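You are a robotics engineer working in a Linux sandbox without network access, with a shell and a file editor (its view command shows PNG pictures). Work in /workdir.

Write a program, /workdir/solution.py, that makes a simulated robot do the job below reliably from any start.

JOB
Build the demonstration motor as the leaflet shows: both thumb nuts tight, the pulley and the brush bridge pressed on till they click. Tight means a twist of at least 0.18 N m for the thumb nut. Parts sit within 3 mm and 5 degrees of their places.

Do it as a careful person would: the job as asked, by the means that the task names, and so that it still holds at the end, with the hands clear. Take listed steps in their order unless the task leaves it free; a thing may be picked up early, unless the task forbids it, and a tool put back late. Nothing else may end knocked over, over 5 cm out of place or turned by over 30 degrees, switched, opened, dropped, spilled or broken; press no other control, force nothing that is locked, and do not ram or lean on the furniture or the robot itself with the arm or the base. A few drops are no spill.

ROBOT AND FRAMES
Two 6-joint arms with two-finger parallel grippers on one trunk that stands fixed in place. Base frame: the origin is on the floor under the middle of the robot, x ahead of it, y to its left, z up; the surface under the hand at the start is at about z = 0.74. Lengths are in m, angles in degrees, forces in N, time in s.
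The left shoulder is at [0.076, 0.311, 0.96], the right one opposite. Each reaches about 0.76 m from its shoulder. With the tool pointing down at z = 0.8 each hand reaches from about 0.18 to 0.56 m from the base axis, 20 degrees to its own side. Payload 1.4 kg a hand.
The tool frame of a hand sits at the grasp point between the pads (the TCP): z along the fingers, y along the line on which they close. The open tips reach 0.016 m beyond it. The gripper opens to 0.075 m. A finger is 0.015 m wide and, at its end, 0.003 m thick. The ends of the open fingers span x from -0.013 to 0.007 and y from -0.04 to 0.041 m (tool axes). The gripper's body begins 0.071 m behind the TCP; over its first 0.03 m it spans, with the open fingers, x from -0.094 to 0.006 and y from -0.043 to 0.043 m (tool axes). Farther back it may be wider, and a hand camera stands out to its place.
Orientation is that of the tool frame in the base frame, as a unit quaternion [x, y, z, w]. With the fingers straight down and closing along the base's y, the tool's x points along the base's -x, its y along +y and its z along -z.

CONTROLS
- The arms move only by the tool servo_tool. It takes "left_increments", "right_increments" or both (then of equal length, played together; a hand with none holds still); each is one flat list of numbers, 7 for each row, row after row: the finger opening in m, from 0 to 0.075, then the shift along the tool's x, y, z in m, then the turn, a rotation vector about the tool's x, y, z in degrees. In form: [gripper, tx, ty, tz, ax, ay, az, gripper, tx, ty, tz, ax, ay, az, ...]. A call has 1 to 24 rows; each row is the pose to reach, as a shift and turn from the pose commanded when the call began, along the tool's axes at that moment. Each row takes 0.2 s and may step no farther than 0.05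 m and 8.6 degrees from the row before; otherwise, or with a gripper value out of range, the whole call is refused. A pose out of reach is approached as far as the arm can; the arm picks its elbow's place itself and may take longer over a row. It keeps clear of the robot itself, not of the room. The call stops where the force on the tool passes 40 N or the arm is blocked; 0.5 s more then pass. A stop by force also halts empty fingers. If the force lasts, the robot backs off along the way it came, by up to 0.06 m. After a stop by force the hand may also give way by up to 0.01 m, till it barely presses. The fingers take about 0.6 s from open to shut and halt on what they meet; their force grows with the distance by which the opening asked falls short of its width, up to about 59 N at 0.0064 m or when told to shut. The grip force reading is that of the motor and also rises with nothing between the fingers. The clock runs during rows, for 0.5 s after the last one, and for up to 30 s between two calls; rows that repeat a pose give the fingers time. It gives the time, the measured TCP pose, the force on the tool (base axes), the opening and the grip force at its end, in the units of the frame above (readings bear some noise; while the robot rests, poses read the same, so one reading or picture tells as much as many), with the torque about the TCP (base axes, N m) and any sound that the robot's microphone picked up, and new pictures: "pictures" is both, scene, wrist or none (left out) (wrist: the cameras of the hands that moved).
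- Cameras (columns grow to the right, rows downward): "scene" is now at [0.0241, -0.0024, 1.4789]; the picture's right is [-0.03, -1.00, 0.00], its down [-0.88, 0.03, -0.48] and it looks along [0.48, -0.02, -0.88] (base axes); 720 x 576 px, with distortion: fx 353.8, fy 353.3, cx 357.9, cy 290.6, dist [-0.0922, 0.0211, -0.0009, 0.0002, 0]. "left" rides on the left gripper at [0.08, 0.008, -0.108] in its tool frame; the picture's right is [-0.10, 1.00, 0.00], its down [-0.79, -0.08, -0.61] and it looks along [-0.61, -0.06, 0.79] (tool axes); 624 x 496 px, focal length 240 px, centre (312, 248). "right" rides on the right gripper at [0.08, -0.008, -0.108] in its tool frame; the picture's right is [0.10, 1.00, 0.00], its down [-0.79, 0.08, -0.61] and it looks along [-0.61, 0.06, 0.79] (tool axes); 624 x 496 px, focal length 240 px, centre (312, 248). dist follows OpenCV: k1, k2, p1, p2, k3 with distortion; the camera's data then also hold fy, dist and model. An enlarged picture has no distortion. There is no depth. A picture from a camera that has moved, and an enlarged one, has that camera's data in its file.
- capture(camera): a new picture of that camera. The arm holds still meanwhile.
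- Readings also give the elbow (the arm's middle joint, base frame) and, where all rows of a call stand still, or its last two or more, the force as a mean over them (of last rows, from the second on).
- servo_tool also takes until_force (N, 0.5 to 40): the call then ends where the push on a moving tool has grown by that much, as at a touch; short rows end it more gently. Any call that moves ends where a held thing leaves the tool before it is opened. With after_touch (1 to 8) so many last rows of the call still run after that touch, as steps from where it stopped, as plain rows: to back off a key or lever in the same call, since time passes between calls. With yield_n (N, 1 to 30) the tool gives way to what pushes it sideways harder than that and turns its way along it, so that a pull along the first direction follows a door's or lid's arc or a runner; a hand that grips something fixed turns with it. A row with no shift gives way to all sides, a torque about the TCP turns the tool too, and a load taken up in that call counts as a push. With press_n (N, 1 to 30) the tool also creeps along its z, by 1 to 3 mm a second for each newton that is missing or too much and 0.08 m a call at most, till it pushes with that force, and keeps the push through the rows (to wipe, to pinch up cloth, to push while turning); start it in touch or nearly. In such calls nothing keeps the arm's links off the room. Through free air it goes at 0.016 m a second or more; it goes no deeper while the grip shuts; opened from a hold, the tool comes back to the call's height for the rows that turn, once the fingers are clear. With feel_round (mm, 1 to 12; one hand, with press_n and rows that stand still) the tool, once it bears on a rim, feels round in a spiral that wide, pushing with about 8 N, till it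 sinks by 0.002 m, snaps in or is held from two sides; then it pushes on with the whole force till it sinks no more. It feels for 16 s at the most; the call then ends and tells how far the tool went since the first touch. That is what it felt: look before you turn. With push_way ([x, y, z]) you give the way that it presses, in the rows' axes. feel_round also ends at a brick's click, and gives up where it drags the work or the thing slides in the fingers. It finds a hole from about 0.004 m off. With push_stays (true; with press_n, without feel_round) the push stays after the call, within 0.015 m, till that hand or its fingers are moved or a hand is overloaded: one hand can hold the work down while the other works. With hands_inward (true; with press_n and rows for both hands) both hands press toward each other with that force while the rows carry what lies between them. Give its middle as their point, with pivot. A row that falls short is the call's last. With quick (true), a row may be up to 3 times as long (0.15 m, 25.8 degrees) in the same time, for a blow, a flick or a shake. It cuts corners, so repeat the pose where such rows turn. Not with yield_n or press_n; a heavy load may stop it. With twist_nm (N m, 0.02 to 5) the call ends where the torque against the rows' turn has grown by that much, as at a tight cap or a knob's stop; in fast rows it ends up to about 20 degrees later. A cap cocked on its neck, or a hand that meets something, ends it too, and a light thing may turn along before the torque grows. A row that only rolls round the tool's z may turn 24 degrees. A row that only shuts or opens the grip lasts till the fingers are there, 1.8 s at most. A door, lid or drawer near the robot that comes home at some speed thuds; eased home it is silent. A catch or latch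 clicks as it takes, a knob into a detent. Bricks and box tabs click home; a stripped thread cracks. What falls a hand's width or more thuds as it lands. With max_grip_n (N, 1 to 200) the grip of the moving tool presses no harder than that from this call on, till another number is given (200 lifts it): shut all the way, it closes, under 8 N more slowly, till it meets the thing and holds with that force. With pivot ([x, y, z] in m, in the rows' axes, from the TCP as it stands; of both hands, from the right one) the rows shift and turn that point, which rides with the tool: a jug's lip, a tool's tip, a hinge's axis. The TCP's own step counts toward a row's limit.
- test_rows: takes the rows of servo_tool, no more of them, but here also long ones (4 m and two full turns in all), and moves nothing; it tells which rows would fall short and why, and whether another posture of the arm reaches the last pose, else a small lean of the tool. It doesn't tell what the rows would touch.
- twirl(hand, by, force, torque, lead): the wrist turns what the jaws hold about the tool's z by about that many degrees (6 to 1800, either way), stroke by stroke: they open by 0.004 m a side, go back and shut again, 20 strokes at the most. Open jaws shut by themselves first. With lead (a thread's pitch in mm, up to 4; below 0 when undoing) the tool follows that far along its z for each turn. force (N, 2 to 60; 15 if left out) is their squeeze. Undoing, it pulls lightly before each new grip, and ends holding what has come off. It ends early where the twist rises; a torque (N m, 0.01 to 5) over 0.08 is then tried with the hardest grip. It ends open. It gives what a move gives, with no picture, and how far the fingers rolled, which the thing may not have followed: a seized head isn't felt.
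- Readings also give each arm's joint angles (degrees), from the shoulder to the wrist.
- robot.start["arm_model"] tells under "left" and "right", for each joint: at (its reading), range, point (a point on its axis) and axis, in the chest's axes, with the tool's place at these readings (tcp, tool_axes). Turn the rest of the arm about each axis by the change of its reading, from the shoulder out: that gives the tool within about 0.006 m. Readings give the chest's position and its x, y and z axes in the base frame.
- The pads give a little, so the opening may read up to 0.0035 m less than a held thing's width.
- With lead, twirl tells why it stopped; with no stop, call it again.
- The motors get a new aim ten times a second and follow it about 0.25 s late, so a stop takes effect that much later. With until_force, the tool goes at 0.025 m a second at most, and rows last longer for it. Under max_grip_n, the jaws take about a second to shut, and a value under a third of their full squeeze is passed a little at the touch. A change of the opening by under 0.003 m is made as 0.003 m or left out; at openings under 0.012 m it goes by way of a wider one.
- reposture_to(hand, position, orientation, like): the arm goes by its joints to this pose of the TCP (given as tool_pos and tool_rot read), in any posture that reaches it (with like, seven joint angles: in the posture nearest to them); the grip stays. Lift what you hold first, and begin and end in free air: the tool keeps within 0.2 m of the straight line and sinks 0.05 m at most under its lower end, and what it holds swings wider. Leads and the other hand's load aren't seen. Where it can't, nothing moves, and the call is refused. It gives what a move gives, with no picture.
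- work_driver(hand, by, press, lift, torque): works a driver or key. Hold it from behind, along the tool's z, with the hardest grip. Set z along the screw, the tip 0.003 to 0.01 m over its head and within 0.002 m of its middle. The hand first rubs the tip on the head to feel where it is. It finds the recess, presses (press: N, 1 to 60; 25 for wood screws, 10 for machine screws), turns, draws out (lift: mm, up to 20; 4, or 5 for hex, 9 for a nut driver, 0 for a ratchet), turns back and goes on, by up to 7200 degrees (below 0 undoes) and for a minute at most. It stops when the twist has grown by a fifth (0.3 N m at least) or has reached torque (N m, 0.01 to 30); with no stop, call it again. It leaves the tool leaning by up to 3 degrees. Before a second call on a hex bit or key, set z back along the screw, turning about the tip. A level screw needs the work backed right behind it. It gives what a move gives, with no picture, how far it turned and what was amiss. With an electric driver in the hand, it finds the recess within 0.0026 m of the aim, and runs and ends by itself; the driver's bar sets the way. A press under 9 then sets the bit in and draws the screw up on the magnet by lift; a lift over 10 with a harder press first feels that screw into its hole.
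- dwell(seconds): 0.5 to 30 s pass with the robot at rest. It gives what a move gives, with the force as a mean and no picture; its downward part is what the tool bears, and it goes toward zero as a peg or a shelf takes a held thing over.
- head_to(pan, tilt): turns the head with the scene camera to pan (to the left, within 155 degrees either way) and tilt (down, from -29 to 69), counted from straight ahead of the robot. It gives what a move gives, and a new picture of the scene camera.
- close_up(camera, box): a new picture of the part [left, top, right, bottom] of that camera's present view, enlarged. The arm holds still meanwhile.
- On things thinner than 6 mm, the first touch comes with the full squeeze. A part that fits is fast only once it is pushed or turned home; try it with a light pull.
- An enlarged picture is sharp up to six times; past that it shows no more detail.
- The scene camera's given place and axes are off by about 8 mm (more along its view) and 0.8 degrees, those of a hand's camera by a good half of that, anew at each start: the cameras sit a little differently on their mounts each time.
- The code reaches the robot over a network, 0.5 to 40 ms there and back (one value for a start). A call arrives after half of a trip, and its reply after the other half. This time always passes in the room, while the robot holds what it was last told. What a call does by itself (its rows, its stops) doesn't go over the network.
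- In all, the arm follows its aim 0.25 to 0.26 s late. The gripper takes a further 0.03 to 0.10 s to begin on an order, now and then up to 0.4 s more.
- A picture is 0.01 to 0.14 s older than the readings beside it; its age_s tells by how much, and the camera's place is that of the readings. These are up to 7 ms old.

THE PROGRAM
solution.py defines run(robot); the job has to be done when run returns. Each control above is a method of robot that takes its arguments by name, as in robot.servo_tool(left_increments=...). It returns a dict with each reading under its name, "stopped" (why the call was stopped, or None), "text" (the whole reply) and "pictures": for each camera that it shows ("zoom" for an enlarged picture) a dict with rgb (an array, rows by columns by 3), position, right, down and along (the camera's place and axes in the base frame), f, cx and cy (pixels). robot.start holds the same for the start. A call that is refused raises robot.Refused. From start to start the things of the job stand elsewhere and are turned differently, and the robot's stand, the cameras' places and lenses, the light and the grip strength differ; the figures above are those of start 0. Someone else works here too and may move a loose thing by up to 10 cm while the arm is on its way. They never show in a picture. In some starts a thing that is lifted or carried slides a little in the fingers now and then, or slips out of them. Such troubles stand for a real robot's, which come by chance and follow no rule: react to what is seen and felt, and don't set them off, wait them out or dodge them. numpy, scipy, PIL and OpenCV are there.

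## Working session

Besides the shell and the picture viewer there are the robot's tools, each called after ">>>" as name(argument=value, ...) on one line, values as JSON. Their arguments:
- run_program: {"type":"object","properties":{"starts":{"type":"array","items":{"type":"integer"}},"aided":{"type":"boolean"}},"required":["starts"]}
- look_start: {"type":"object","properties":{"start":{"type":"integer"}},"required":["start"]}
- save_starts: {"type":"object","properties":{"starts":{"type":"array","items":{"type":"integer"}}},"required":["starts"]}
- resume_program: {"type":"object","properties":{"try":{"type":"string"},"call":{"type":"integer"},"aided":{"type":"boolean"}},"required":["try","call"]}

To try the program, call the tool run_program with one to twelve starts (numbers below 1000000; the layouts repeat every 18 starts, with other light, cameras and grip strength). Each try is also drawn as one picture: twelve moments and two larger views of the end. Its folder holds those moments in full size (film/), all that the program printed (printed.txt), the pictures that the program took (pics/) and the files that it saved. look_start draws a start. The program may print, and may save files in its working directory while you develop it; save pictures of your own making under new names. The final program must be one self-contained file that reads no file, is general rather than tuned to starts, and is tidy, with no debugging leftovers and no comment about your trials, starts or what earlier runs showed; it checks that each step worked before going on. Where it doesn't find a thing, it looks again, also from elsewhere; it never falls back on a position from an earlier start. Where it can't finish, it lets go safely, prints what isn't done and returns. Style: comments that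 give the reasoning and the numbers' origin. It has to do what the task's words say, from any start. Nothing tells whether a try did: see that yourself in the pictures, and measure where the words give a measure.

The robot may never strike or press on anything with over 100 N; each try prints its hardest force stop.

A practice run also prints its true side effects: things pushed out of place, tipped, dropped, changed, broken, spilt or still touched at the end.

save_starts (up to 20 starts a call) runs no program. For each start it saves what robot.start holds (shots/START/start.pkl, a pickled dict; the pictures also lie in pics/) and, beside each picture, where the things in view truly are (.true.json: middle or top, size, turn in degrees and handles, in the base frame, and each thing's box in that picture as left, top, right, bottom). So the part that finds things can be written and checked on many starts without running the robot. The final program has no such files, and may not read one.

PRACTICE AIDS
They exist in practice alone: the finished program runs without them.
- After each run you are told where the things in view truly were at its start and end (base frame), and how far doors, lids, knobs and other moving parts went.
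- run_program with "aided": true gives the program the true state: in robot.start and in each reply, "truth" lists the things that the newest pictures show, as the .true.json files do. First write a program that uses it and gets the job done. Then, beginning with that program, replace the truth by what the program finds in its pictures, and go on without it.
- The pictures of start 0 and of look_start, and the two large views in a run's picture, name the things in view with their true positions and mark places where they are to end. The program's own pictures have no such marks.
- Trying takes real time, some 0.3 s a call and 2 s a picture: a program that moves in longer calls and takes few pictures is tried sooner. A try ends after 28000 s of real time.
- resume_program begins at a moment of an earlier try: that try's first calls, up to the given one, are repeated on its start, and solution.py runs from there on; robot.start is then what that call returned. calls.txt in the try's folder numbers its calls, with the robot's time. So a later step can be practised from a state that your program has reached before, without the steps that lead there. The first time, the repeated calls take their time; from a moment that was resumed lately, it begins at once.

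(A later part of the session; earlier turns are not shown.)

```bash
cd /workdir && sed -n 1560,2000p solution.py
```

```text
        for reach, x, y in [(reach, 0, 0) for reach in (0.004, 0.008, 0.016)] + [(0.004, x, y) for x, y in circle(0.004, 4)]:
            if found.support < SURE_FIT:
                guess, prior = world.base.T @ pose((x, y, 0)), (world.base.T, (reach, reach, 0.002, 0.6, 0.6, 500 * reach))
                found = max(found, fit(BASE.shape, guess, [view], others, reach, prior), key=lambda f: f.support)
        if found.support < 0.55:
            raise Trouble('the base is not where it was')
        if gap(found.T, world.base.T)[0] > 0.003 or gap(found.T, world.base.T)[1] > 1.5:
            world.move_base(found.T)
        return found.T

    def sweep(self, part):
        """Looks for a part that the scene camera doesn't show with the hand cameras, from beyond."""
        world = self.world
        for arm in self.arms if part.kind in (POST, BAR, NUT) else self.arms[::-1]:
            self.park(*(other for other in self.arms if other is not arm))
            for x, y in ((0.48, 0.3), (0.48, 0.05), (0.3, 0.05), (0.3, 0.3), (0.4, 0.45), (0.6, 0.25), (0.6, 0.05)):
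                P = np.array([x, y * SIDE[arm.hand], TABLE])
                poses = [self.viewpoint(arm, P, 0.27, yaw, tilt) for tilt in (15, 0, -15, -30) for yaw in range(-120, 121, 30)]
                poses = [T for T in poses if arm.reaches(T, 5) and self.room(arm, T) > 0.025]
                if poses:
                    self.travel(arm, max(poses, key=lambda T: -(T @ arm.mount)[2, 2]))
                    view, world.extra = arm.look(P, 0.19, arm.white), [(arm.shape(camera=False), arm.T)]
                    found = Fit(None) if world.find_hanging(part, view) else world.find(part, view)
                    world.extra = []
                    if found.support > 0.68:
                        world.put(part, found.T)
                    if part.T is not None:
                        return
        raise Trouble('the %s is nowhere to be seen' % part.kind.name)


# ---------------------------------------------------------------- choosing grips

class Hold:
    """A way to grip a part: the tool's pose in the part's frame, the width between the pads, and
    a cost for how insecure it is."""

    def __init__(self, G, width, cost, lean):
        self.G, self.width, self.cost, self.lean = G, width, cost, lean


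def make_holds(*faces, leans=range(-165, 181, 15)):
    """faces: (closing axis, width, heights of the pads' middle, cost), in mm. The fingers come from
    every side in steps of 15 degrees, and may stop a little short to keep their tips off the table."""
    return [Hold(pose((0, 0, z * MM)) @ rot('z', 90 * (axis == 'x')) @ DOWN @ rot('y', lean) @ pose(-PADS - (0, 0, short * MM)),
                 width * MM, cost + 0.02 * short ** 2, lean)
            for axis, width, heights, cost in faces for z in heights for lean in leans for short in (0, 2, 4, 6)]


MAGNET_HOLDS = make_holds(('x', 50, (52, 35), 0), ('y', 20, (52, 35), 0))
HOLDS = {POST: make_holds(('y', 52, (38, 27), 0), ('x', 18, (38, 27), 0.2)),
         # To turn a flat part by a quarter, the hand leans about 45 degrees at both ends and just clears the table.
         NUT: make_holds(('y', 25.6, (11,), 0), leans=(*range(-165, 181, 15), -40, 40))
         + make_holds(('y', 25.6, (6,), 0.3), leans=(-140, 140, 180)),
         BAR: make_holds(('y', 52, (8,), 0.2), ('x', 18, (8,), 0)) + make_holds(('y', 52, (9,), 0.3), leans=(-49, -41, 41, 49)),
         PULLEY: make_holds(('y', 34, (7.5,), 0)) + make_holds(('y', 34, (9.5,), 0.1), leans=(-48, -45, -38, 38)),
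         ARMATURE: make_holds(('y', 44.4, (12,), 0)),
         RED: MAGNET_HOLDS, BLUE: MAGNET_HOLDS,
         BRIDGE: make_holds(('y', 52, (72, 62), 0), ('y', 52, (40,), 0.2), ('x', 16, (73,), 0.5))}


def turns(kind):
    """The turns after which a part does its job as before. None may go in upside down: even the
    pulley, whose faces look alike, catches only with the one that it lay on toward the collar."""
    return np.array([rot('z', a) for a in range(0, 360, 15 if kind.round else 180)])


def aligned(kind, T, like):
    """Of the poses that look like T, the nearest to another."""
    T = min((T @ S for S in twins(kind)), key=lambda S: gap(S, like)[1] if not kind.round else -S[:3, 2] @ like[:3, 2])
    return pose(T[:3, 3], level(like[:3, 2], T[:3, 2]) @ like[:3, :3]) if kind.round else T


def squared(kind, T):
    """A round part's pose, turned about its axis till its y is level."""
    across = np.cross(UP, T[:3, 2])
    if not kind.round or np.linalg.norm(across) < 0.05:
        return T
    return pose(T[:3, 3], np.array([np.cross(unit(across), T[:3, 2]), unit(across), T[:3, 2]]).T)


def fingertips_at(P, yaw, tilt):
    """The tool's pose with its fingertips, 16 mm beyond the TCP, at a point."""
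    return pose(P) @ rot('z', yaw) @ DOWN @ rot('y', tilt) @ pose((0, 0, -0.016))


def way_out(G):
    """Upward, as nearly as the open fingers can leave a thing."""
    return unit(UP - G[2, 1] * G[:3, 1])


def awkward(spare):
    """The cost of working with only so many degrees to spare."""
    return 2 * (1 - np.minimum(spare, 20) / 20) ** 2


NUT_TOOL = pose((0, 0, 0.023)) @ DOWN       # fingertips 7 mm over the bar: clear of it, and on a nut's head, high or low


def in_stroke(arm, T, tool=NUT_TOOL):
    """Which yaws, clockwise by steps of 15 degrees, a hand can take on a nut at this pose or at many."""
    poses = T[..., None, :, :] @ np.array([rot('z', yaw) @ tool for yaw in range(0, -360, -15)])
    return np.minimum(arm.spare(poses), arm.spare(shifted(poses, 0.03 * UP))) > 4


def stroke_cost(arm, T):
    """The cost of turning a nut there: far out, the wrist's stroke shrinks from 210 degrees to 45."""
    run = longest = 0
    for fine in np.tile(in_stroke(arm, T), 2).T:
        run = (run + 1) * fine
        longest = np.maximum(longest, np.minimum(run, 15))
    return np.where(longest >= 4, 3.5 * ((15 - longest) / 11) ** 2, 8)


class Grip:
    """A hold at a place: the tool's pose there, how wide the fingers may open, and a cost."""

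    def __init__(self, hold, T, opening, cost):
        self.hold, self.T, self.opening, self.cost = hold, T, opening, cost


class Site:
    """Tells at what cost an arm can take or let go of a part at one pose, for each of its holds.
    The cost grows as the hand leans (by the weight upright), as its joints near their limits and
    as it comes close to other things. way: the shift that it must be able to make with the part."""

    def __init__(self, cell, arm, part, T, way=0.05 * UP, upright=1.5, holds=None):
        self.cell, self.arm, self.part, self.T, self.way = cell, arm, part, squared(part.kind, T), way
        self.holds = holds or HOLDS[part.kind]
        P = self.poses = (self.T @ turns(part.kind))[None] @ np.array([hold.G for hold in self.holds])[:, None]
        ground = cell.world.ground(apply(self.T, [part.kind.middle]), plate=False)[0]
        floor = min(ground, apply(self.T, part.kind.shape.corners)[:, 2].min()) + 0.0012
        fine = (P[..., 2, 2] < -0.25) & (np.abs(P[..., 2, 1]) < 0.75)
        fine[fine] = (P[fine][:, 2, :3] @ make_hand(15).corners.T).min(1) + P[fine][:, 2, 3] > floor
        P, self.bounds = P[fine], np.full(fine.shape, np.inf)
        spare = np.minimum(arm.spare(P), arm.spare(shifted(P, way)))
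        cost = awkward(spare) + upright * (1 + P[:, 2, 2] + 2 * P[:, 2, 1] ** 2)
        self.bounds[fine] = np.where(spare > 3, cost, np.inf)
        self.costs, self.grips = self.bounds.min(1), {}         # as if nothing were in the way, till checked

    def grip(self, h):
        """The best grip with hold number h, or None."""
        if h not in self.grips:
            best = None
            for i in np.argsort(self.bounds[h]):
                if self.bounds[h, i] < (best.cost - 0.05 if best else np.inf):
                    found = self.rate(self.holds[h], self.poses[h, i], self.bounds[h, i])
                    best = found if found and (best is None or found.cost < best.cost) else best
            self.grips[h], self.costs[h] = best, best.cost if best else np.inf
        return self.grips[h]

    def cheapest(self):
        """The first grip that the surroundings allow, trying the handiest holds first; or None."""
        return next(filter(None, (self.grip(h) for h in np.argsort(self.costs) if np.isfinite(self.costs[h]))), None)

    def rate(self, hold, G, cost=0.0):
        best = None
        cost += 1.2 * self.cell.troubles_at(G)
        for play in (0.016, 0.008):
            opening = min(OPEN, hold.width + play)
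            hand = self.arm.shape(opening)
            room = clearance((hand, G), (self.part.kind.shape, self.T), 0.004) + 0.005
            for shift in [out * way_out(G) for out in (0, 0.015, 0.03, 0.05)] + [self.way]:
                if room > 0.002:
                    room = min(room, self.cell.world.room((hand, shifted(G, shift)), [self.part], 0.008, 0.007))
            rated = cost + 3 * (1 - min(room, 0.008) / 0.008) ** 2 + 40 * (0.016 - play)
            if room > 0.002 and (best is None or rated < best.cost):
                best = Grip(hold, G, opening, rated)
            if room >= 0.007 or room < -0.003:
                break
        return best


def cheapest_chain(sites, ends, limit):
    """The cheapest chain of moves for a part from the first pose to one that may be the last.
    sites[a][i] is arm a's Site at pose i, and ends[i] the cost of ending there. A move costs 1
    and its two grips. Grips are checked against the surroundings only once a chain counts on them.
    Returns the cost and the moves, each (site, grip, site, grip), or None beyond the limit."""
    insecure = np.array([hold.cost for hold in sites[0][0].holds], np.float32)
    costs = np.array([[site.costs for site in row] for row in sites], np.float32)
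    moves = np.stack([(costs + costs[:, i:i + 1] + insecure).min(2) for i in range(len(ends))], 1) + 1
    for _ in range(1500):
        step, ahead = moves.min(0) + np.diag(np.full(len(ends), np.inf)), [np.array(ends, float)]
        for _ in range(4):
            ahead.append(np.minimum(ahead[0], (step + ahead[-1]).min(1)))
        total = ahead.pop()[0]
        if total >= limit:
            return None
        chain, i, checked = [], 0, True
        while not chain or ahead and (step[i] + ahead[-1]).min() < ends[i]:
            j = (step[i] + ahead.pop()).argmin()
            a = moves[:, i, j].argmin()
            h = (costs[a, i] + costs[a, j] + insecure).argmin()
            for k in (i, j):
                if h not in sites[a][k].grips or costs[a, k, h] != np.float32(sites[a][k].costs[h]):
                    sites[a][k].grip(h)
                    checked &= sites[a][k].costs[h] < costs[a, k, h] + 0.15
                    costs[a, k, h] = sites[a][k].costs[h]
                    moves[a, k] = moves[a, :, k] = (costs[a] + costs[a, k] + insecure).min(1) + 1
            chain.append((sites[a][i], sites[a][i].grips[h], sites[a][j], sites[a][j].grips[h]))
            i = j
            if not checked:
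                break
        if checked:
            return total, chain


# ---------------------------------------------------------------- taking parts up and setting them down

# How a part may rest on the table between two grips: first as it is wanted, then on the way there.
RESTS = {POST: (np.eye(4), ALONG), BAR: (np.eye(4), ALONG), NUT: (np.eye(4), ALONG), BRIDGE: (np.eye(4), ALONG),
         RED: (np.eye(4), rot('x', 90)), BLUE: (np.eye(4), rot('x', 90)), PULLEY: (ALONG, np.eye(4)), ARMATURE: (ALONG,)}


class Handler(Cell):
    """Takes parts up, sees how they lie in the hand and sets them down."""

    def __init__(self, robot):
        super().__init__(robot)
        self.reserved = []                              # poses that the base is still to pass through

    # ---- planning

    def spots(self, arms, part, count):
        """Level places, on the table or a board, with room round them and in these arms' easy reach."""
        world, radius = self.world, min(part.kind.radius, 0.055)
        P = np.array([(x, y, TABLE) for x in np.arange(0.2, 0.54, 0.02) for y in np.arange(-0.6, 0.6, 0.02)])
        P = P[world.on_table(P, radius + 0.015)]
        rim = np.c_[circle(min(radius, 0.045) + 0.008, 12), np.zeros(12)]
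        under = np.array([world.ground(P + d) for d in rim])
        P[:, 2] = under[0]
        P = P[(np.ptp(under, axis=0) == 0) & (under[0] < PLATE)]
        room = np.full(len(P), 0.2)
        for shape, T in world.bodies([part]) + [(BASE.shape, T) for T in self.reserved]:
            room = np.minimum(room, -depth_in(shape, apply(inv(T), P + 0.01 * UP)) - radius)
        reach = np.max([np.hypot(P[:, 0] - 0.06, P[:, 1] - 0.3 * SIDE[arm.hand]) for arm in arms], axis=0)
        merit = np.minimum(room, 0.06) - 8 * (reach - 0.37) ** 2 - 0.03 * np.linalg.norm(P - part.middle, axis=1)
        chosen = []
        for i in np.argsort(-merit):
            if room[i] > 0.012 and reach[i] < 0.55 and len(chosen) < count and \
                    all(np.linalg.norm(P[i] - c) > 0.07 for c in chosen):
                chosen.append(P[i])
        return chosen

    def rests(self, part, spots):
        """Poses in which a part can rest at these spots, each with the rank of its attitude. The way
        that it lies now ranks last: it may have to be brought nearer before it can be turned over."""
        kind, found, attitudes = part.kind, [], list(RESTS[part.kind])
        up = np.rint(0.7 * squared(kind, part.T)[2, :3])            # the axis that points up, if one does
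        if up @ up == 1 and kind is not ARMATURE and all((R @ turns(kind))[:, 2, :3].dot(up).max() < 0.9 for R in attitudes):
            attitudes.append(pose(R=level(up)))
        for P, (rank, R) in itertools.product(spots, enumerate(attitudes)):
            upright = abs(R[2, 2]) > 0.9
            for yaw in range(0, 1 if upright and kind.round else 180 if upright else 360, 30):
                T = rot('z', yaw) @ R @ pose(-kind.middle)
                T = shifted(T, P - UP * apply(T, kind.shape.P)[:, 2].min())
                if kind is not ARMATURE or self.world.room((kind.shape, shifted(T, 0.008 * UP)), [part], 0.01) > 0.007:
                    found.append((T, rank))
        return found

    def seat_site(self, arm, part, seat):
        base = self.world.base.T
        site = Site(self, arm, part, base @ seat.T, base[:3, :3] @ seat.out * seat.clear, 1.5 if part.kind is PULLEY else 6)
        if part.kind is NUT:                            # only a hand that stands in line with the stud can turn it
            site.bounds += np.array([[np.inf if hold.lean else stroke_cost(arm, base @ seat.T)] for hold in site.holds])
            site.costs = site.bounds.min(1)
        return site

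    def nearer_arm(self, part):
        return self.arms[int(part.middle[1] < 0)]

    def plan(self, part, seat=None, regrips=True):
        """The cheapest chain of moves that brings a part to its seat or, with none, out of the way."""
        near, both, best = [self.nearer_arm(part)], self.arms, None
        # The search widens by stages: straight there, by way of other grips, and with a change of hands.
        stages = [(both, []), (near, [(near, 2)]), (both, [(both[:1], 3), (both[1:], 3), (both, 3)])]
        for arms, places in stages[0 if seat else 1:3 if regrips else 1]:
            rests = self.rests(part, [P for reaching, count in places for P in self.spots(reaching, part, count)])
            sites = [[Site(self, a, part, T) for T in [part.T] + [T for T, _ in rests]]
                     + ([self.seat_site(a, part, seat)] if seat else []) for a in arms]
            ends = [np.inf] * (len(rests) + 1) + [0] if seat else [np.inf] + [2.5 * rank for _, rank in rests]
            best = cheapest_chain(sites, ends, best[0] - 0.3 if best else 20) or best
            if best and best[0] < (3.3 if not rests else 9):
                break
        return best

    # ---- doing

    def sight(self, arm, part):
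        """Fits a part in the hand camera's picture. Returns its pose, or None, and how much lower the
        table seems to this arm: at full stretch the hand is up to a centimetre higher than reckoned."""
        kind, world = part.kind, self.world
        picture, hand = arm.look(part.middle, kind.radius + 0.025).picture, arm.shape(camera=False)
        found, drop = Fit(None, -1), 0.0
        for wide, higher in itertools.product((False, True), (0.002, 0.009)):
            slanted = not lies_flat(kind, part.T if found.T is None else found.T)
            if found.support < (0.87 if slanted and higher < 0.005 else GOOD_FIT):
                view = View(picture, shifted(arm.T, higher * UP) @ arm.mount, arm.white)
                world.extra = [(hand, shifted(arm.T, higher * UP))]
                if part.on_base is not None:
                    new = fit(kind.shape, part.T, [view], world.bodies([part]), 0.008 if wide else 0.004)
                else:
                    new = world.near(part, view, part.middle, 0.015) if wide else world.refine(part, part.T, view)
                if new.support > found.support:
                    found, drop = new, higher
        world.extra = []
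        if found.support < FAIR_FIT:
            return None, drop
        rested = found.T if part.on_base is not None else world.rested(kind, found.T, found.T[:3, 3] + 9 * UP)
        sunk = np.clip((rested - found.T)[2, 3], -0.005, 0.008)
        return shifted(found.T, sunk * UP), drop + sunk

    def pick(self, arm, part, grip):
        """Grips a part and lifts it. Returns False if a close look calls for a new plan."""
        kind, hold, world, self.trying = part.kind, grip.hold, self.world, grip.T
        self.park(*(other for other in self.arms if other is not arm))
        if abs(arm.opening - grip.opening) > 0.002:
            arm.grip(grip.opening)
        self.travel(arm, shifted(grip.T, 0.05 * way_out(grip.T)))
        T, drop = self.sight(arm, part)
        if T is None:
            part.T = part.on_base = None
            raise Trouble('the %s is not where it was' % kind.name)
        like = grip.T @ inv(hold.G)
        world.put(part, T)
        moved, T = apart(kind, T, like), part.T
        options = squared(kind, T) @ turns(kind) if kind.round and abs(T[2, 2]) < 0.9 else [aligned(kind, T, like)]
        G = min((S @ hold.G for S in options), key=lambda S: gap(S, grip.T)[1])
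        upended = kind.flips and T[:3, 2] @ like[:3, 2] < 0
        if upended or gap(G, grip.T)[1] > 12 or moved > 0.018 or not arm.reaches(G, -2) or \
                moved > 0.01 and not Site(self, arm, part, T, holds=[hold]).rate(hold, G):
            return False
        tips = apply(G, arm.shape().corners)
        lift = max(0.0, (world.ground(tips, plate=False) + 0.0015 - tips[:, 2]).max())
        G, aim = shifted(G, -drop * UP), shifted(G, (lift - drop) * UP)
        arm.approach(aim, way_out(G), 0.028, 0.018, 0.009, 0)
        if 0.002 < gap(arm.T, aim)[0] and (arm.T - aim)[2, 3] > 0.0015:
            arm.move(shifted(aim, -0.0005 * UP))
        if gap(arm.T, aim)[0] > 0.005:
            raise Trouble('the fingers met something beside the %s' % kind.name)
        width = arm.grip(0.0)
        part.on_base = None
        if abs(width - hold.width) > 0.004:
            part.T = None
            raise Trouble('the fingers missed the %s' % kind.name)
        # Closing centres the part and squares it to the pads.
        closed = inv(arm.T) @ G
        middle = apply(closed, PADS)
        arm.grasp = pose(middle * (1, 0, 1), level(closed[:3, 1], (0, 1, 0))) @ pose(-middle) @ closed @ inv(hold.G)
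        arm.load, arm.hold, arm.bias, part.held = part, hold, BIAS, True
        self.lift(arm, self.way_off(part), grip.opening)
        self.inspect(arm, 0.003)
        return True

    def lift(self, arm, way, opening=None):
        """Draws the load away by a shift. On the base it first aims only 30 mm ahead, which pulls with
        15 N at most: too little to raise the base by a part that has jammed."""
        part, start = arm.load, arm.T
        if self.world.ground(part.middle[None]) == PLATE:
            arm.draw(0.03 * unit(way), 0.04)
            if gap(arm.T, start)[0] < 0.01 or way[2] < 0.001 and self.towed(arm, (arm.T - start)[:3, 3]):
                self.release(arm, opening or min(OPEN, arm.width + 0.012))
                part.on_base = inv(self.world.base.T) @ part.T
                raise Trouble('the %s is stuck' % part.kind.name)
        arm.draw(way - (arm.T - start)[:3, 3])

    def towed(self, arm, shift):
        """Whether the base has slid along with the hand by this shift, as it may if the load has jammed."""
        world, before = self.world, self.world.base.T
        view, fits = arm.look(apply(arm.T, PADS) - shift, 0.12), []
        for T in (shifted(before, shift), before):
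            world.move_base(T)
            others = world.bodies([world.base]) + [(arm.shape(camera=False), arm.T), (arm.load.kind.shape, arm.T @ arm.grasp)]
            fits.append(max((fit(BASE.shape, T, [view], others, reach, (T, ON_TABLE)) for reach in (0.006, 0.015)),
                            key=lambda f: f.support))
        best = max(fits, key=lambda f: f.support)
        if best.support > 0.55:
            world.move_base(best.T)
        return (world.base.T - before)[:3, 3] @ unit(shift) > np.linalg.norm(shift) - 0.012

    def way_off(self, part):
        """The shift that lifts a part, or takes it off the rods, the pins or the shaft that it hangs on."""
        base = self.world.base.T
        for seat in SEATS:
            off = apply(inv(base), part.middle) - apply(seat.T, seat.kind.middle)
            along = off @ seat.out
            if seat.kind is part.kind and np.linalg.norm(off - along * seat.out) < 0.006 and -0.005 < along < seat.entry + 0.003:
                return base[:3, :3] @ seat.out * (seat.clear - along)
        return 0.05 * UP

    def inspect(self, arm, spread=0.001, strict=True):
        """Measures how the load lies in the fingers: within about spread (m) of how it was taken to
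        lie, unless the picture clearly says that it has slid or pivoted. strict: it has to be found."""
        kind = arm.load.kind
        if arm.width < arm.hold.width - 0.006:
            arm.lose_load()
            raise Trouble('the %s slipped out of the fingers' % kind.name)
        picture = arm.look(apply(arm.T @ arm.grasp, kind.middle), kind.radius + 0.012).picture
        view = View(picture, arm.mount, arm.white)
        others = [(arm.shape(camera=False), np.eye(4))] + [(shape, inv(arm.T) @ T) for shape, T in self.world.bodies()]

        def tried(guess, reach, spread):
            return fit(kind.shape, guess, [view], others, reach, (guess, (spread, 0.0005, spread, 1.5, 2000 * spread, 1.5)))
        found = tried(arm.grasp, 0.003, spread)
        enough = found.support + 0.08
        for slid, pivoted in itertools.product((0, 0.005, 0.01), (0, 10, -10, 22, -22)):
            if found.support < 0.76:
                slip = pose(PADS - slid * arm.T[2, :3] * (1, 0, 1)) @ rot('y', pivoted) @ pose(-PADS)
                new = tried(slip @ arm.grasp, 0.005, 0.003)
                found = new if new.support > max(enough, found.support) else found
        if found.support > 0.5:
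            arm.grasp = found.T
        elif strict and found.count > 0.1 * len(kind.shape.P):
            raise Trouble('the %s doesn\'t lie in the fingers as it should' % kind.name)

    def release(self, arm, opening):
        """Opens the fingers on a part that rests, and draws them off it."""
        part = arm.load
        arm.follow([arm.q], bear=0)
        part.T, part.held, arm.load, arm.bias = arm.T @ arm.grasp, False, None, BIAS
        part.top = part.T[:3, 2]
        arm.grip(opening)
        self.rise(arm)

    def rise(self, arm, height=0.045):
        start = arm.T
        ways = (height * way_out(start), 0.5 * height * way_out(start), -height * start[:3, 2])
        way = next((way for way in ways if arm.reaches(shifted(start, way), min(-2, arm.spare(start) - 1))), ways[0])
        arm.draw(way)
        if gap(arm.T, start)[0] < 0.4 * np.linalg.norm(way):
            raise Trouble('the %s hand doesn\'t come free' % arm.hand)

    def touch_down(self, arm, G, steps):
        """Goes down on the line through a pose, 5 mm a step, till something holds the hand back, also against 4 N."""
        stalled = 0
        for _ in range(steps):
            height = (arm.T - G)[2, 3]
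            arm.move(shifted(G, (height - 0.005) * UP), push=-2 * stalled * UP, bear=0.7)
            stalled = stalled + 1 if height - (arm.T - G)[2, 3] < 0.0025 else 0
            if stalled == 2:
                break
```

```bash
cd /workdir && sed -n 2000,2400p solution.py
```

```text
                break

    def set_down(self, arm, grip):
        part, T, self.trying = arm.load, grip.T @ inv(grip.hold.G), grip.T
        self.travel(arm, shifted(T, 0.03 * UP) @ inv(arm.grasp))
        self.inspect(arm, strict=False)
        G = T @ inv(arm.grasp)
        arm.approach(G, UP, 0.016, 0.006)
        self.touch_down(arm, G, 9)
        self.release(arm, grip.opening)
        part.T = T

    def shift(self, move):
        """Carries a part from one rest to another."""
        here, take, _, leave = move
        if self.pick(here.arm, here.part, take):
            self.set_down(here.arm, leave)

    def put_aside(self, part):
        for _ in range(4):
            before, plan = part.middle, self.plan(part)
            if plan:
                self.shift(plan[1][0])
            elif not self.nudge(part):
                raise Trouble('the %s is in the way and can\'t be gripped' % part.kind.name)
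            if part.T is None or np.linalg.norm(part.middle - before) > 0.02:
                return

    def nudges(self, part):
        """Ways to draw a part along under the shut fingertips, best first: each an arm, its pose on
        the part and a shift. Best is a free way to a place where the part can be gripped."""
        kind, world, options = part.kind, self.world, []
        inner = apply(part.T, kind.shape.filling[depth_in(kind.shape, kind.shape.filling) > 0.002])
        column = min(inner, key=lambda P: np.linalg.norm((P - part.middle)[:2])) + np.outer(np.arange(0, 0.08, 0.0005), UP)
        top = column[depth_in(kind.shape, apply(inv(part.T), column)) > 0][-1]
        tools = np.array([fingertips_at(top, yaw, tilt) for yaw in range(0, 360, 15) for tilt in range(-60, 46, 15)])

        def room(shift):
            return world.room((kind.shape, shifted(part.T, shift + 0.003 * UP)), [part], 0.002)
        for way in np.vstack([np.c_[circle(length, 12), np.zeros(12)] for length in (0.03, 0.07)]):
            end = shifted(part.T, way)
            if not world.on_table(part.middle + way, 0.03) or \
                    min(room(t * way) for t in (0.2, 0.4, 0.6, 0.8, 1)) < min(0, room(0 * way) - 0.0005):
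                continue
            for arm in self.arms:
                spare = np.min([arm.spare(shifted(tools, d)) for d in (0.04 * UP, 0 * way, way)], axis=0)
                costs = awkward(spare) + 1.5 * (1 + tools[:, 2, 2])
                free = (i for i in np.argsort(costs)[:60] if spare[i] > 1 and
                        all(world.room((arm.shape(0.0), shifted(tools[i], t * way)), [part], 0.004) > 0.002 for t in (0, 0.5, 1)))
                for i in itertools.islice(free, 1):
                    grip = Site(self, arm, part, world.rested(kind, end, end[:3, 3] + 9 * UP)).cheapest()
                    reach = np.hypot(*(part.middle + way - (0.06, 0.3 * SIDE[arm.hand], 0))[:2])
                    options.append((costs[i] + (grip.cost if grip else 8) + 10 * abs(reach - 0.37), arm, tools[i], way))
        return [option[1:] for option in sorted(options, key=lambda option: option[0])]

    def nudge(self, part):
        """Moves a part that no grip can take: the pads' rubber, pressed on it with 5 N, holds it
        better than the table does. Returns whether there was a way to try."""
        for arm, G, way in self.nudges(part)[:1]:
            self.park(*(other for other in self.arms if other is not arm))
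            arm.grip(0.03)
            self.travel(arm, shifted(G, 0.04 * UP))
            T, drop = self.sight(arm, part)
            if T is not None:
                G = shifted(G, apply(T, part.kind.middle) - part.middle - drop * UP)
                arm.grip(0.004)
                arm.approach(G, UP, 0.02, 0.008, 0.002)
                arm.move(shifted(G, -0.003 * UP), push=-5 * UP)
                arm.move(shifted(G, way - 0.003 * UP), 0.04, push=3 * unit(way) - 5 * UP)
                arm.follow([arm.q])
                self.rise(arm)
            part.T = part.on_base = None
            self.look_again()
            return True
        return False

    def put_back(self, arm):
        """Sets the load down in any way that it can rest, as it now lies in the fingers. If their
        tips reach below it, they touch first and it sinks the last millimetres by itself."""
        part = arm.load
        part.T, held = arm.T @ arm.grasp, [Hold(inv(arm.grasp), arm.hold.width, 0, 0)]
        rests = self.rests(part, self.spots([arm], part, 4))
        for above in (0, 0.003, 0.008):
            grips = [Site(self, arm, part, shifted(T, above * UP), 0.03 * UP, holds=held).grip(0) for T, _ in rests]
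            if any(grips):
                return self.set_down(arm, min(filter(None, grips), key=lambda grip: grip.cost))
        raise Trouble('there is no place to set the %s down' % part.kind.name)


# ---------------------------------------------------------------- bringing the base within reach

def working_poses():
    """For each step but the nuts, the hand on whose side its part lies, and tool poses (in the base's
    frame) of which it needs one."""
    def tool(x, y, z, yaws, tilts=(-15, 0, 15), rolls=(0,)):
        return [pose(np.array([x, y, z]) * MM) @ rot('x', roll) @ rot('z', yaw) @ DOWN @ rot('y', tilt)
                for yaw in yaws for tilt in tilts for roll in rolls]
    steps = [('left', tool(x, 0, 135, (0, 180))) for _, x in ENDS]
    steps += [('right', tool(POCKET_X, y, 135, (90, 270))) for y in (-POCKET_Y, POCKET_Y)]
    steps += [('right', tool(POCKET_X, 0, 110, (0, 180))), ('right', tool(PIN_X, 0, 165, (0, 180)))]
    steps += [('right', tool(130, 0, 58, (0,), (0, 15), (-30, 0, 30)) + tool(135, 0, 55, (180,), (-40, -52), (-30, 0, 30)))]
    return [(hand, np.array(poses)) for hand, poses in steps]


class Mover(Handler):
    """The base often stands beyond where a hand can work on it from above, so it is drawn nearer."""

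    def effort(self, B):
        """How awkward the job is for each of these poses of the base, in the costs of a Site.
        Passing a part to the other hand costs 1.5, and a step that no hand can do costs 8."""
        def cost(arm, poses):
            spare = arm.spare(B[:, None] @ poses).max(1)
            return np.where(spare > 3, awkward(spare), 8)
        steps = [[cost(arm, poses) + 1.5 * (arm.hand != hand) for arm in self.arms] for hand, poses in working_poses()]
        steps += [[stroke_cost(arm, B @ seat.T) + 1.5 * (arm.hand != 'left') for arm in self.arms]
                  for seat in SEATS if seat.kind is NUT]
        return np.min(steps, axis=1).sum(0)

    def base_goal(self):
        """The handiest pose to which the base can slide straight, and the parts that lie in that way."""
        world, now = self.world, self.world.base.T
        goals = np.array([now] + [pose((x, y, PLATE)) @ rot('z', yaw_of(now) + a) for x in np.arange(0.28, 0.47, 0.015)
                                  for y in np.arange(-0.15, 0.151, 0.015) for a in range(-30, 31, 10)])
        # A slide may end 6 mm short, and has a cost of its own that grows with its length and its turn.
        ends = np.array([shifted(B, 0.006 * unit(now[:3, 3] - B[:3, 3] + (1e-6, 0, 0))) for B in goals])
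        slides = [0.7 + 6 * d + 0.02 * a for d, a in (gap(now, B) for B in goals)]
        merit = -np.maximum(self.effort(goals), self.effort(ends)) - slides
        merit[0] = -self.effort(now[None])[0]
        rim = np.array([(x, y, -15) for x in np.linspace(-125, 125, 26) for y in (-65, 65)]
                       + [(x, y, -15) for x in (-125, 125) for y in np.linspace(-65, 65, 14)]) * MM
        fixed = world.boards + [b for b in (world.leaflet,) if b]
        loose = [part for part in world.parts if part.T is not None and part.on_base is None]

        def margin(B):
            P = apply(B, rim)
            return min([0.01] + [-depth_in(shape, apply(inv(T), P)).max() for shape, T in fixed])

        def in_the_way(part, way):
            P = np.vstack([apply(inv(B) @ part.T, part.kind.shape.corners) for B in way])
            return (np.abs(P[:, :2]) - BASE.high[:2]).max(1).min() < 0.012
        best, least = (merit[0], [now], [part for part in loose if in_the_way(part, [now])]), min(0.008, margin(now) - 0.001)
        for i in np.argsort(-merit):
            if merit[i] <= best[0]:
                break
            way = [blend(now, goals[i], t) for t in np.linspace(0, 1, 9)]
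            if world.on_table(apply(goals[i], rim), -0.01).all() and all(margin(B) >= least for B in way[::-1]):
                blockers = [part for part in loose if in_the_way(part, way)]
                best = max(best, (merit[i] - 0.6 * len(set(blockers) - set(best[2])), way, blockers), key=lambda b: b[0])
        return best[1:]

    def base_grip(self, goal):
        """A hand and its pose in the base's frame, with a fingertip down in each pocket."""
        now, options = self.world.base.T, []
        for arm, yaw, tilt in itertools.product(self.arms, (0, 180), range(-35, 31, 5)):
            G = fingertips_at((POCKET_X * MM, 0, 0.0035 + 0.006 * abs(math.sin(math.radians(tilt)))), yaw, tilt)
            spare = min(arm.spare(shifted(now @ G, 0.07 * UP)), *(arm.spare(blend(now, goal, t) @ G) for t in (0, 0.5, 1)))
            if spare > 2:
                room = min(self.room(arm, shifted(B @ G, 0.012 * UP), 0.066, [self.world.base] * (B is goal), far=0.004)
                           for B in (now, goal))
                options.append((min(spare, 20) - 0.4 * abs(tilt + 5) + 5000 * room, room, arm, G))
        options = [option for option in options if option[1] > 0.0005]
        if not options:
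            raise Trouble('no hand can grip the base')
        return max(options, key=lambda option: option[0])[2:]

    def drag(self, goal):
        """Slides the base by its pockets' walls. It takes about 9 N, or 5 N with half its weight
        lifted, which so soft an arm gives only by aiming far ahead."""
        world, start = self.world, self.world.base.T
        arm, G = self.base_grip(goal)
        self.park(*(other for other in self.arms if other is not arm))
        arm.grip(0.066)
        self.travel(arm, shifted(start @ G, 0.07 * UP))
        seen = self.base_seen(arm, start[:3, 3])
        arm.approach(seen @ G, UP, 0.035, 0.024, 0.015, 0.007, 0)
        if gap(arm.T, seen @ G)[0] > 0.005 or abs(arm.grip(0.0) - 0.0505) > 0.004:
            raise Trouble('the fingers missed the base\'s pockets')
        pads, across = apply(inv(start) @ arm.T, PADS), start[:3, 1] @ arm.T[:3, 1]
        G, force, span = inv(start) @ arm.T, 5.0, 0.09          # span: the lever of the friction under it

        def base():
            y = arm.T[:3, 1] * across
            turned = rot('z', math.degrees(math.atan2(-y[0], y[1])))
            return shifted(turned, (apply(arm.T, PADS) - apply(turned, pads)) * (1, 1, 0) + PLATE * UP)

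        def twist(A, B):
            return np.r_[(B - A)[:2, 3], span * math.radians(wrap(yaw_of(B) - yaw_of(A)))]
        whole = twist(start, goal)
        for _ in range(30):
            now = base()
            left = np.linalg.norm(twist(now, goal))
            if left < 0.005:
                break
            aim = blend(start, goal, min(1.0, (twist(start, now) @ unit(whole) + 0.025) / np.linalg.norm(whole)))
            step = twist(now, aim)
            way = unit(step)
            arm.move(aim @ G, 0.04, push=np.r_[force * way[:2], 6, 0, 0, force * span * way[2]])
            share = twist(now, base()) @ way / np.linalg.norm(step)
            force = round(min(11.0, max(1.0, force + np.clip(2 * (0.7 - share), -1.5, 1.0))), 1)
        arm.follow([arm.q] * 2)
        world.move_base(base())
        arm.grip(0.066)
        self.rise(arm, 0.07)
        self.park(arm)
        self.locate_base()

    def fetch_base(self):
        for _ in range(5):
            self.reserved, blockers = self.base_goal()
            if blockers:
                self.put_aside(blockers[0])
            elif len(self.reserved) > 1:
                self.drag(self.reserved[-1])
            else:
                break
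        self.reserved = []


# ---------------------------------------------------------------- putting a part in its seat

class Insertion:
    """Brings the part in a hand along its line into its seat. Each look measures the part and the
    base with the same camera, so the arm's own errors drop out, all but a millimetre or two."""

    # What to do each time that the part sticks: wiggle it, look again, or set it on anew so many mm aside.
    REMEDIES = ('wiggle', 'look', 'wiggle', (1.3, 0), (-1.3, 0), (0, 1.3), (0, -1.3),
                'wiggle', (2.4, 0), (-2.4, 0), (0, 2.4), (0, -2.4))

    def __init__(self, cell, arm, seat, place):
        self.cell, self.arm, self.seat, self.place = cell, arm, seat, place     # place: the seat, turned as suits the grip
        self.aside = np.zeros(3)
        self.aim(cell.world.base.T)

    def aim(self, base):
        self.base, self.G, self.out = base, base @ self.place @ inv(self.arm.grasp), base[:3, :3] @ self.seat.out
        self.nose = apply(inv(self.G) @ base, self.seat.T[:3, 3])       # what enters first, in the tool's frame

    def look(self):
        self.cell.inspect(self.arm)
        self.aim(self.cell.base_seen(self.arm, apply(self.cell.world.base.T, self.seat.T[:3, 3])))

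    def left(self):
        return (apply(self.arm.T, self.nose) - apply(self.G, self.nose)) @ self.out

    def beside(self):
        return self.arm.steer(self.G, self.nose, self.out)[0]

    def at(self, left):
        return shifted(self.G, left * self.out + self.aside)

    def line_up(self):
        """From clear of everything to 3 mm before the first touch."""
        arm, entry, self.aside = self.arm, self.seat.entry, np.zeros(3)
        self.look()
        if not (arm.reaches(self.G, -2) and arm.reaches(self.at(self.left()), -2)):
            raise Trouble('the %s lies badly in the fingers' % self.seat.kind.name)
        arm.move(self.at(self.left() - 0.004), learn=True)
        if self.left() > entry + 0.04:                  # magnets and bridge pass close by the armature
            self.trim(0.001)
        arm.approach(self.G, self.out, *np.arange(self.left() - 0.008, entry + 0.02, -0.016), entry + 0.014, entry + 0.009)
        self.look()
        arm.approach(self.G, self.out, entry + 0.005)
        self.trim(0.0007)

    def trim(self, within):
        for _ in range(3):
            beside, change = self.arm.steer(self.at(0), self.nose, self.out)
            if beside < within and np.abs(change).max() < 0.6:
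                break
            self.arm.follow([self.arm.q + 0.8 * change])

    def feed(self, depth, tries=len(REMEDIES), near=0.0):
        """Goes on till no more than depth (m) is left, pushing with about 4 N at most; within near
        (m) of its seat it tries only three remedies. Returns whether it got there."""
        arm, stuck = self.arm, 0
        for _ in range(45):
            before = self.left()
            if before < depth or stuck > (3 if before < near else tries) or self.beside() > 0.007:
                break
            if stuck:
                remedy = self.REMEDIES[stuck - 1]
                if remedy == 'wiggle' and self.seat.kind is PULLEY and before > self.seat.entry - 0.003:
                    remedy = 0, 0                       # no weight holds it to the shaft's end, so it would only stray
                before += self.free(remedy, before)
                stuck = 0 if before - self.left() > 0.0012 else stuck + 1
            else:
                step = min(0.012 if before < self.seat.entry - 0.014 else 0.005, before + 0.003)
                arm.move(self.at(before - step), 0.03, bear=1.0 - 0.5 * (before < near))
                stuck = int(before - self.left() < 0.45 * step)
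                if not stuck and self.left() > self.seat.entry + 0.001:
                    self.trim(0.0008)
        return self.left() < max(depth, near)

    def free(self, remedy, left):
        """Tries to free a part that sticks. Returns by how much a new look has changed what is left."""
        arm, change = self.arm, 0.0
        if remedy == 'wiggle':
            arm.wiggle(arm.steer(self.at(0), self.nose, self.out, 0.001)[1], self.nose, self.out, 1.3, 0.15, 2.5)
            return change
        if remedy == 'look':
            self.look()
            change, remedy = self.left() - left, (0, 0)
        # A picture tells least along the camera's line of sight, so that way is tried first.
        first = unit(np.cross(self.G[:3, 1], self.out))
        self.aside = (remedy[0] * first + remedy[1] * np.cross(self.out, first)) * MM
        arm.move(self.at(left + change + 0.0035), 0.03)
        if self.left() > self.seat.entry + 0.0005:
            self.trim(0.0008)
        arm.move(self.at(left + change - 0.004), 0.015)
        return change

    def back_off(self):
        for pull in (0, 0, 2, 4, 6):
            if self.left() < self.seat.clear - 0.006:
                self.arm.move(self.at(self.seat.clear), 0.04, push=pull * self.out)
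        self.arm.follow([self.arm.q])

    def lower(self):
        """Seats a part that only has to rest in its place. The last millimetres it finds by its weight."""
        if self.seat.kind is ARMATURE:                  # 1 mm off along its axis, a collar hangs in the slot's mouth
            seated = self.feed(0.0002) or self.left() < 0.002
        else:
            seated = self.feed(0.0012, near=0.0045)
        if not seated:
            return False
        self.arm.move(self.at(min(self.left(), 0.001) - 0.003), bear=0)
        return True

    def press(self, most):
        """Pushes harder and harder, up to most (N), till the part clicks home, which takes about 15 N.
        A level push of 14 N would slide the base, so from 12 N on the hand also bears down."""
        arm = self.arm
        for force in range(4, most + 1, 2):
            before = self.left()
            push = -force * self.out - max(0, 1.2 * (force - 12)) * (1 - self.out[2]) * UP
            stopped = arm.send(arm.commands([arm.joints_for(self.at(before - d)) for d in (0.001, 0.002, 0.002)], push, 1)[0])
            if stopped and not arm.load:
                raise Trouble('the %s slipped out of the fingers' % self.seat.name)
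            if arm.clicked or stopped or force > 8 and before - self.left() > 0.004:
                break
        arm.follow([arm.q] * 3)


class Wrench:
    """Turns a thumb nut about its stud, stroke by stroke, with the fingers straight down."""

    WIDE = 0.048                                        # 11 mm a side clear of the nut

    def __init__(self, arm, seat, base, tool=NUT_TOOL):
        self.arm, self.seat, self.base, self.tool = arm, seat, base, tool
        self.lead = 0.0                                 # how much higher (m) it must aim: the hand may sag by 4 mm
        # The longest run of yaws in reach, clockwise from above, in which the wrist rolls one way.
        yaws, fine = np.arange(0, -720, -15), np.tile(in_stroke(arm, base @ seat.T, tool), 2)
        runs = [list(yaws[i:i + n]) for n in range(15, 0, -1) for i in range(24) if fine[i:i + n].all()]
        self.yaws = max(runs, key=lambda run: (len(run), min(arm.spare(self.at(yaw)) for yaw in run)), default=[])

    def at(self, yaw):
        return self.base @ self.seat.T @ rot('z', yaw) @ self.tool

    def joints(self, yaw):
        return self.arm.joints_for(shifted(self.at(yaw), self.lead * UP))

    def yaw(self):
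        """The hand's yaw, counted as those of the stroke are."""
        middle = np.mean(self.yaws)
        return middle - wrap(yaw_of(self.at(middle) @ inv(self.arm.T)))

    def turn(self, yaws, push=0.0, **how):
        """Turns through these yaws while it pushes down (N). Returns whether the twist stopped it."""
        arm = self.arm
        commands, _ = arm.commands([self.joints(yaw) for yaw in yaws], -push * UP, 0)
        stopped = arm.send(commands + commands[-1:], quick=True, **how)
        if stopped and 'torque grew' not in stopped:
            raise Trouble('the %s arm was stopped: %s' % (arm.hand, stopped))
        if arm.opening == self.WIDE:
            self.lead = np.clip(self.lead + 0.7 * (self.at(0) - arm.T)[2, 3], -0.006, 0.006)
        return bool(stopped)

    def go_back(self):
        self.arm.grip(self.WIDE)
        if self.arm.unsure:
            self.arm.restate()
        self.turn([yaw for yaw in self.yaws[::-1] if yaw > self.yaw() + 5] or self.yaws[:1])

    def take_hold(self, force):
        if abs(self.arm.grip(0.0, force) - 0.025) > 0.003:
            raise Trouble('the fingers don\'t close on the %s' % self.seat.name)

    def holds(self, ahead):
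        """Whether the thread holds the nut when the hand aims so far (m) upward: 0.5 N for each mm."""
        arm, start = self.arm, self.arm.T
        arm.move(shifted(start, ahead * UP), 0.03)
        return (arm.T - start)[2, 3] < ahead / 2

    def undo(self):
        """Turns the nut back in the hardest grip till it comes off, and ends holding it."""
        for _ in range(2 + int(2700 / np.ptp(self.yaws))):
            self.turn(self.yaws[1:])
            self.take_hold(200)
            self.turn(self.yaws[-2::-1])
            if not self.holds(0.011):
```

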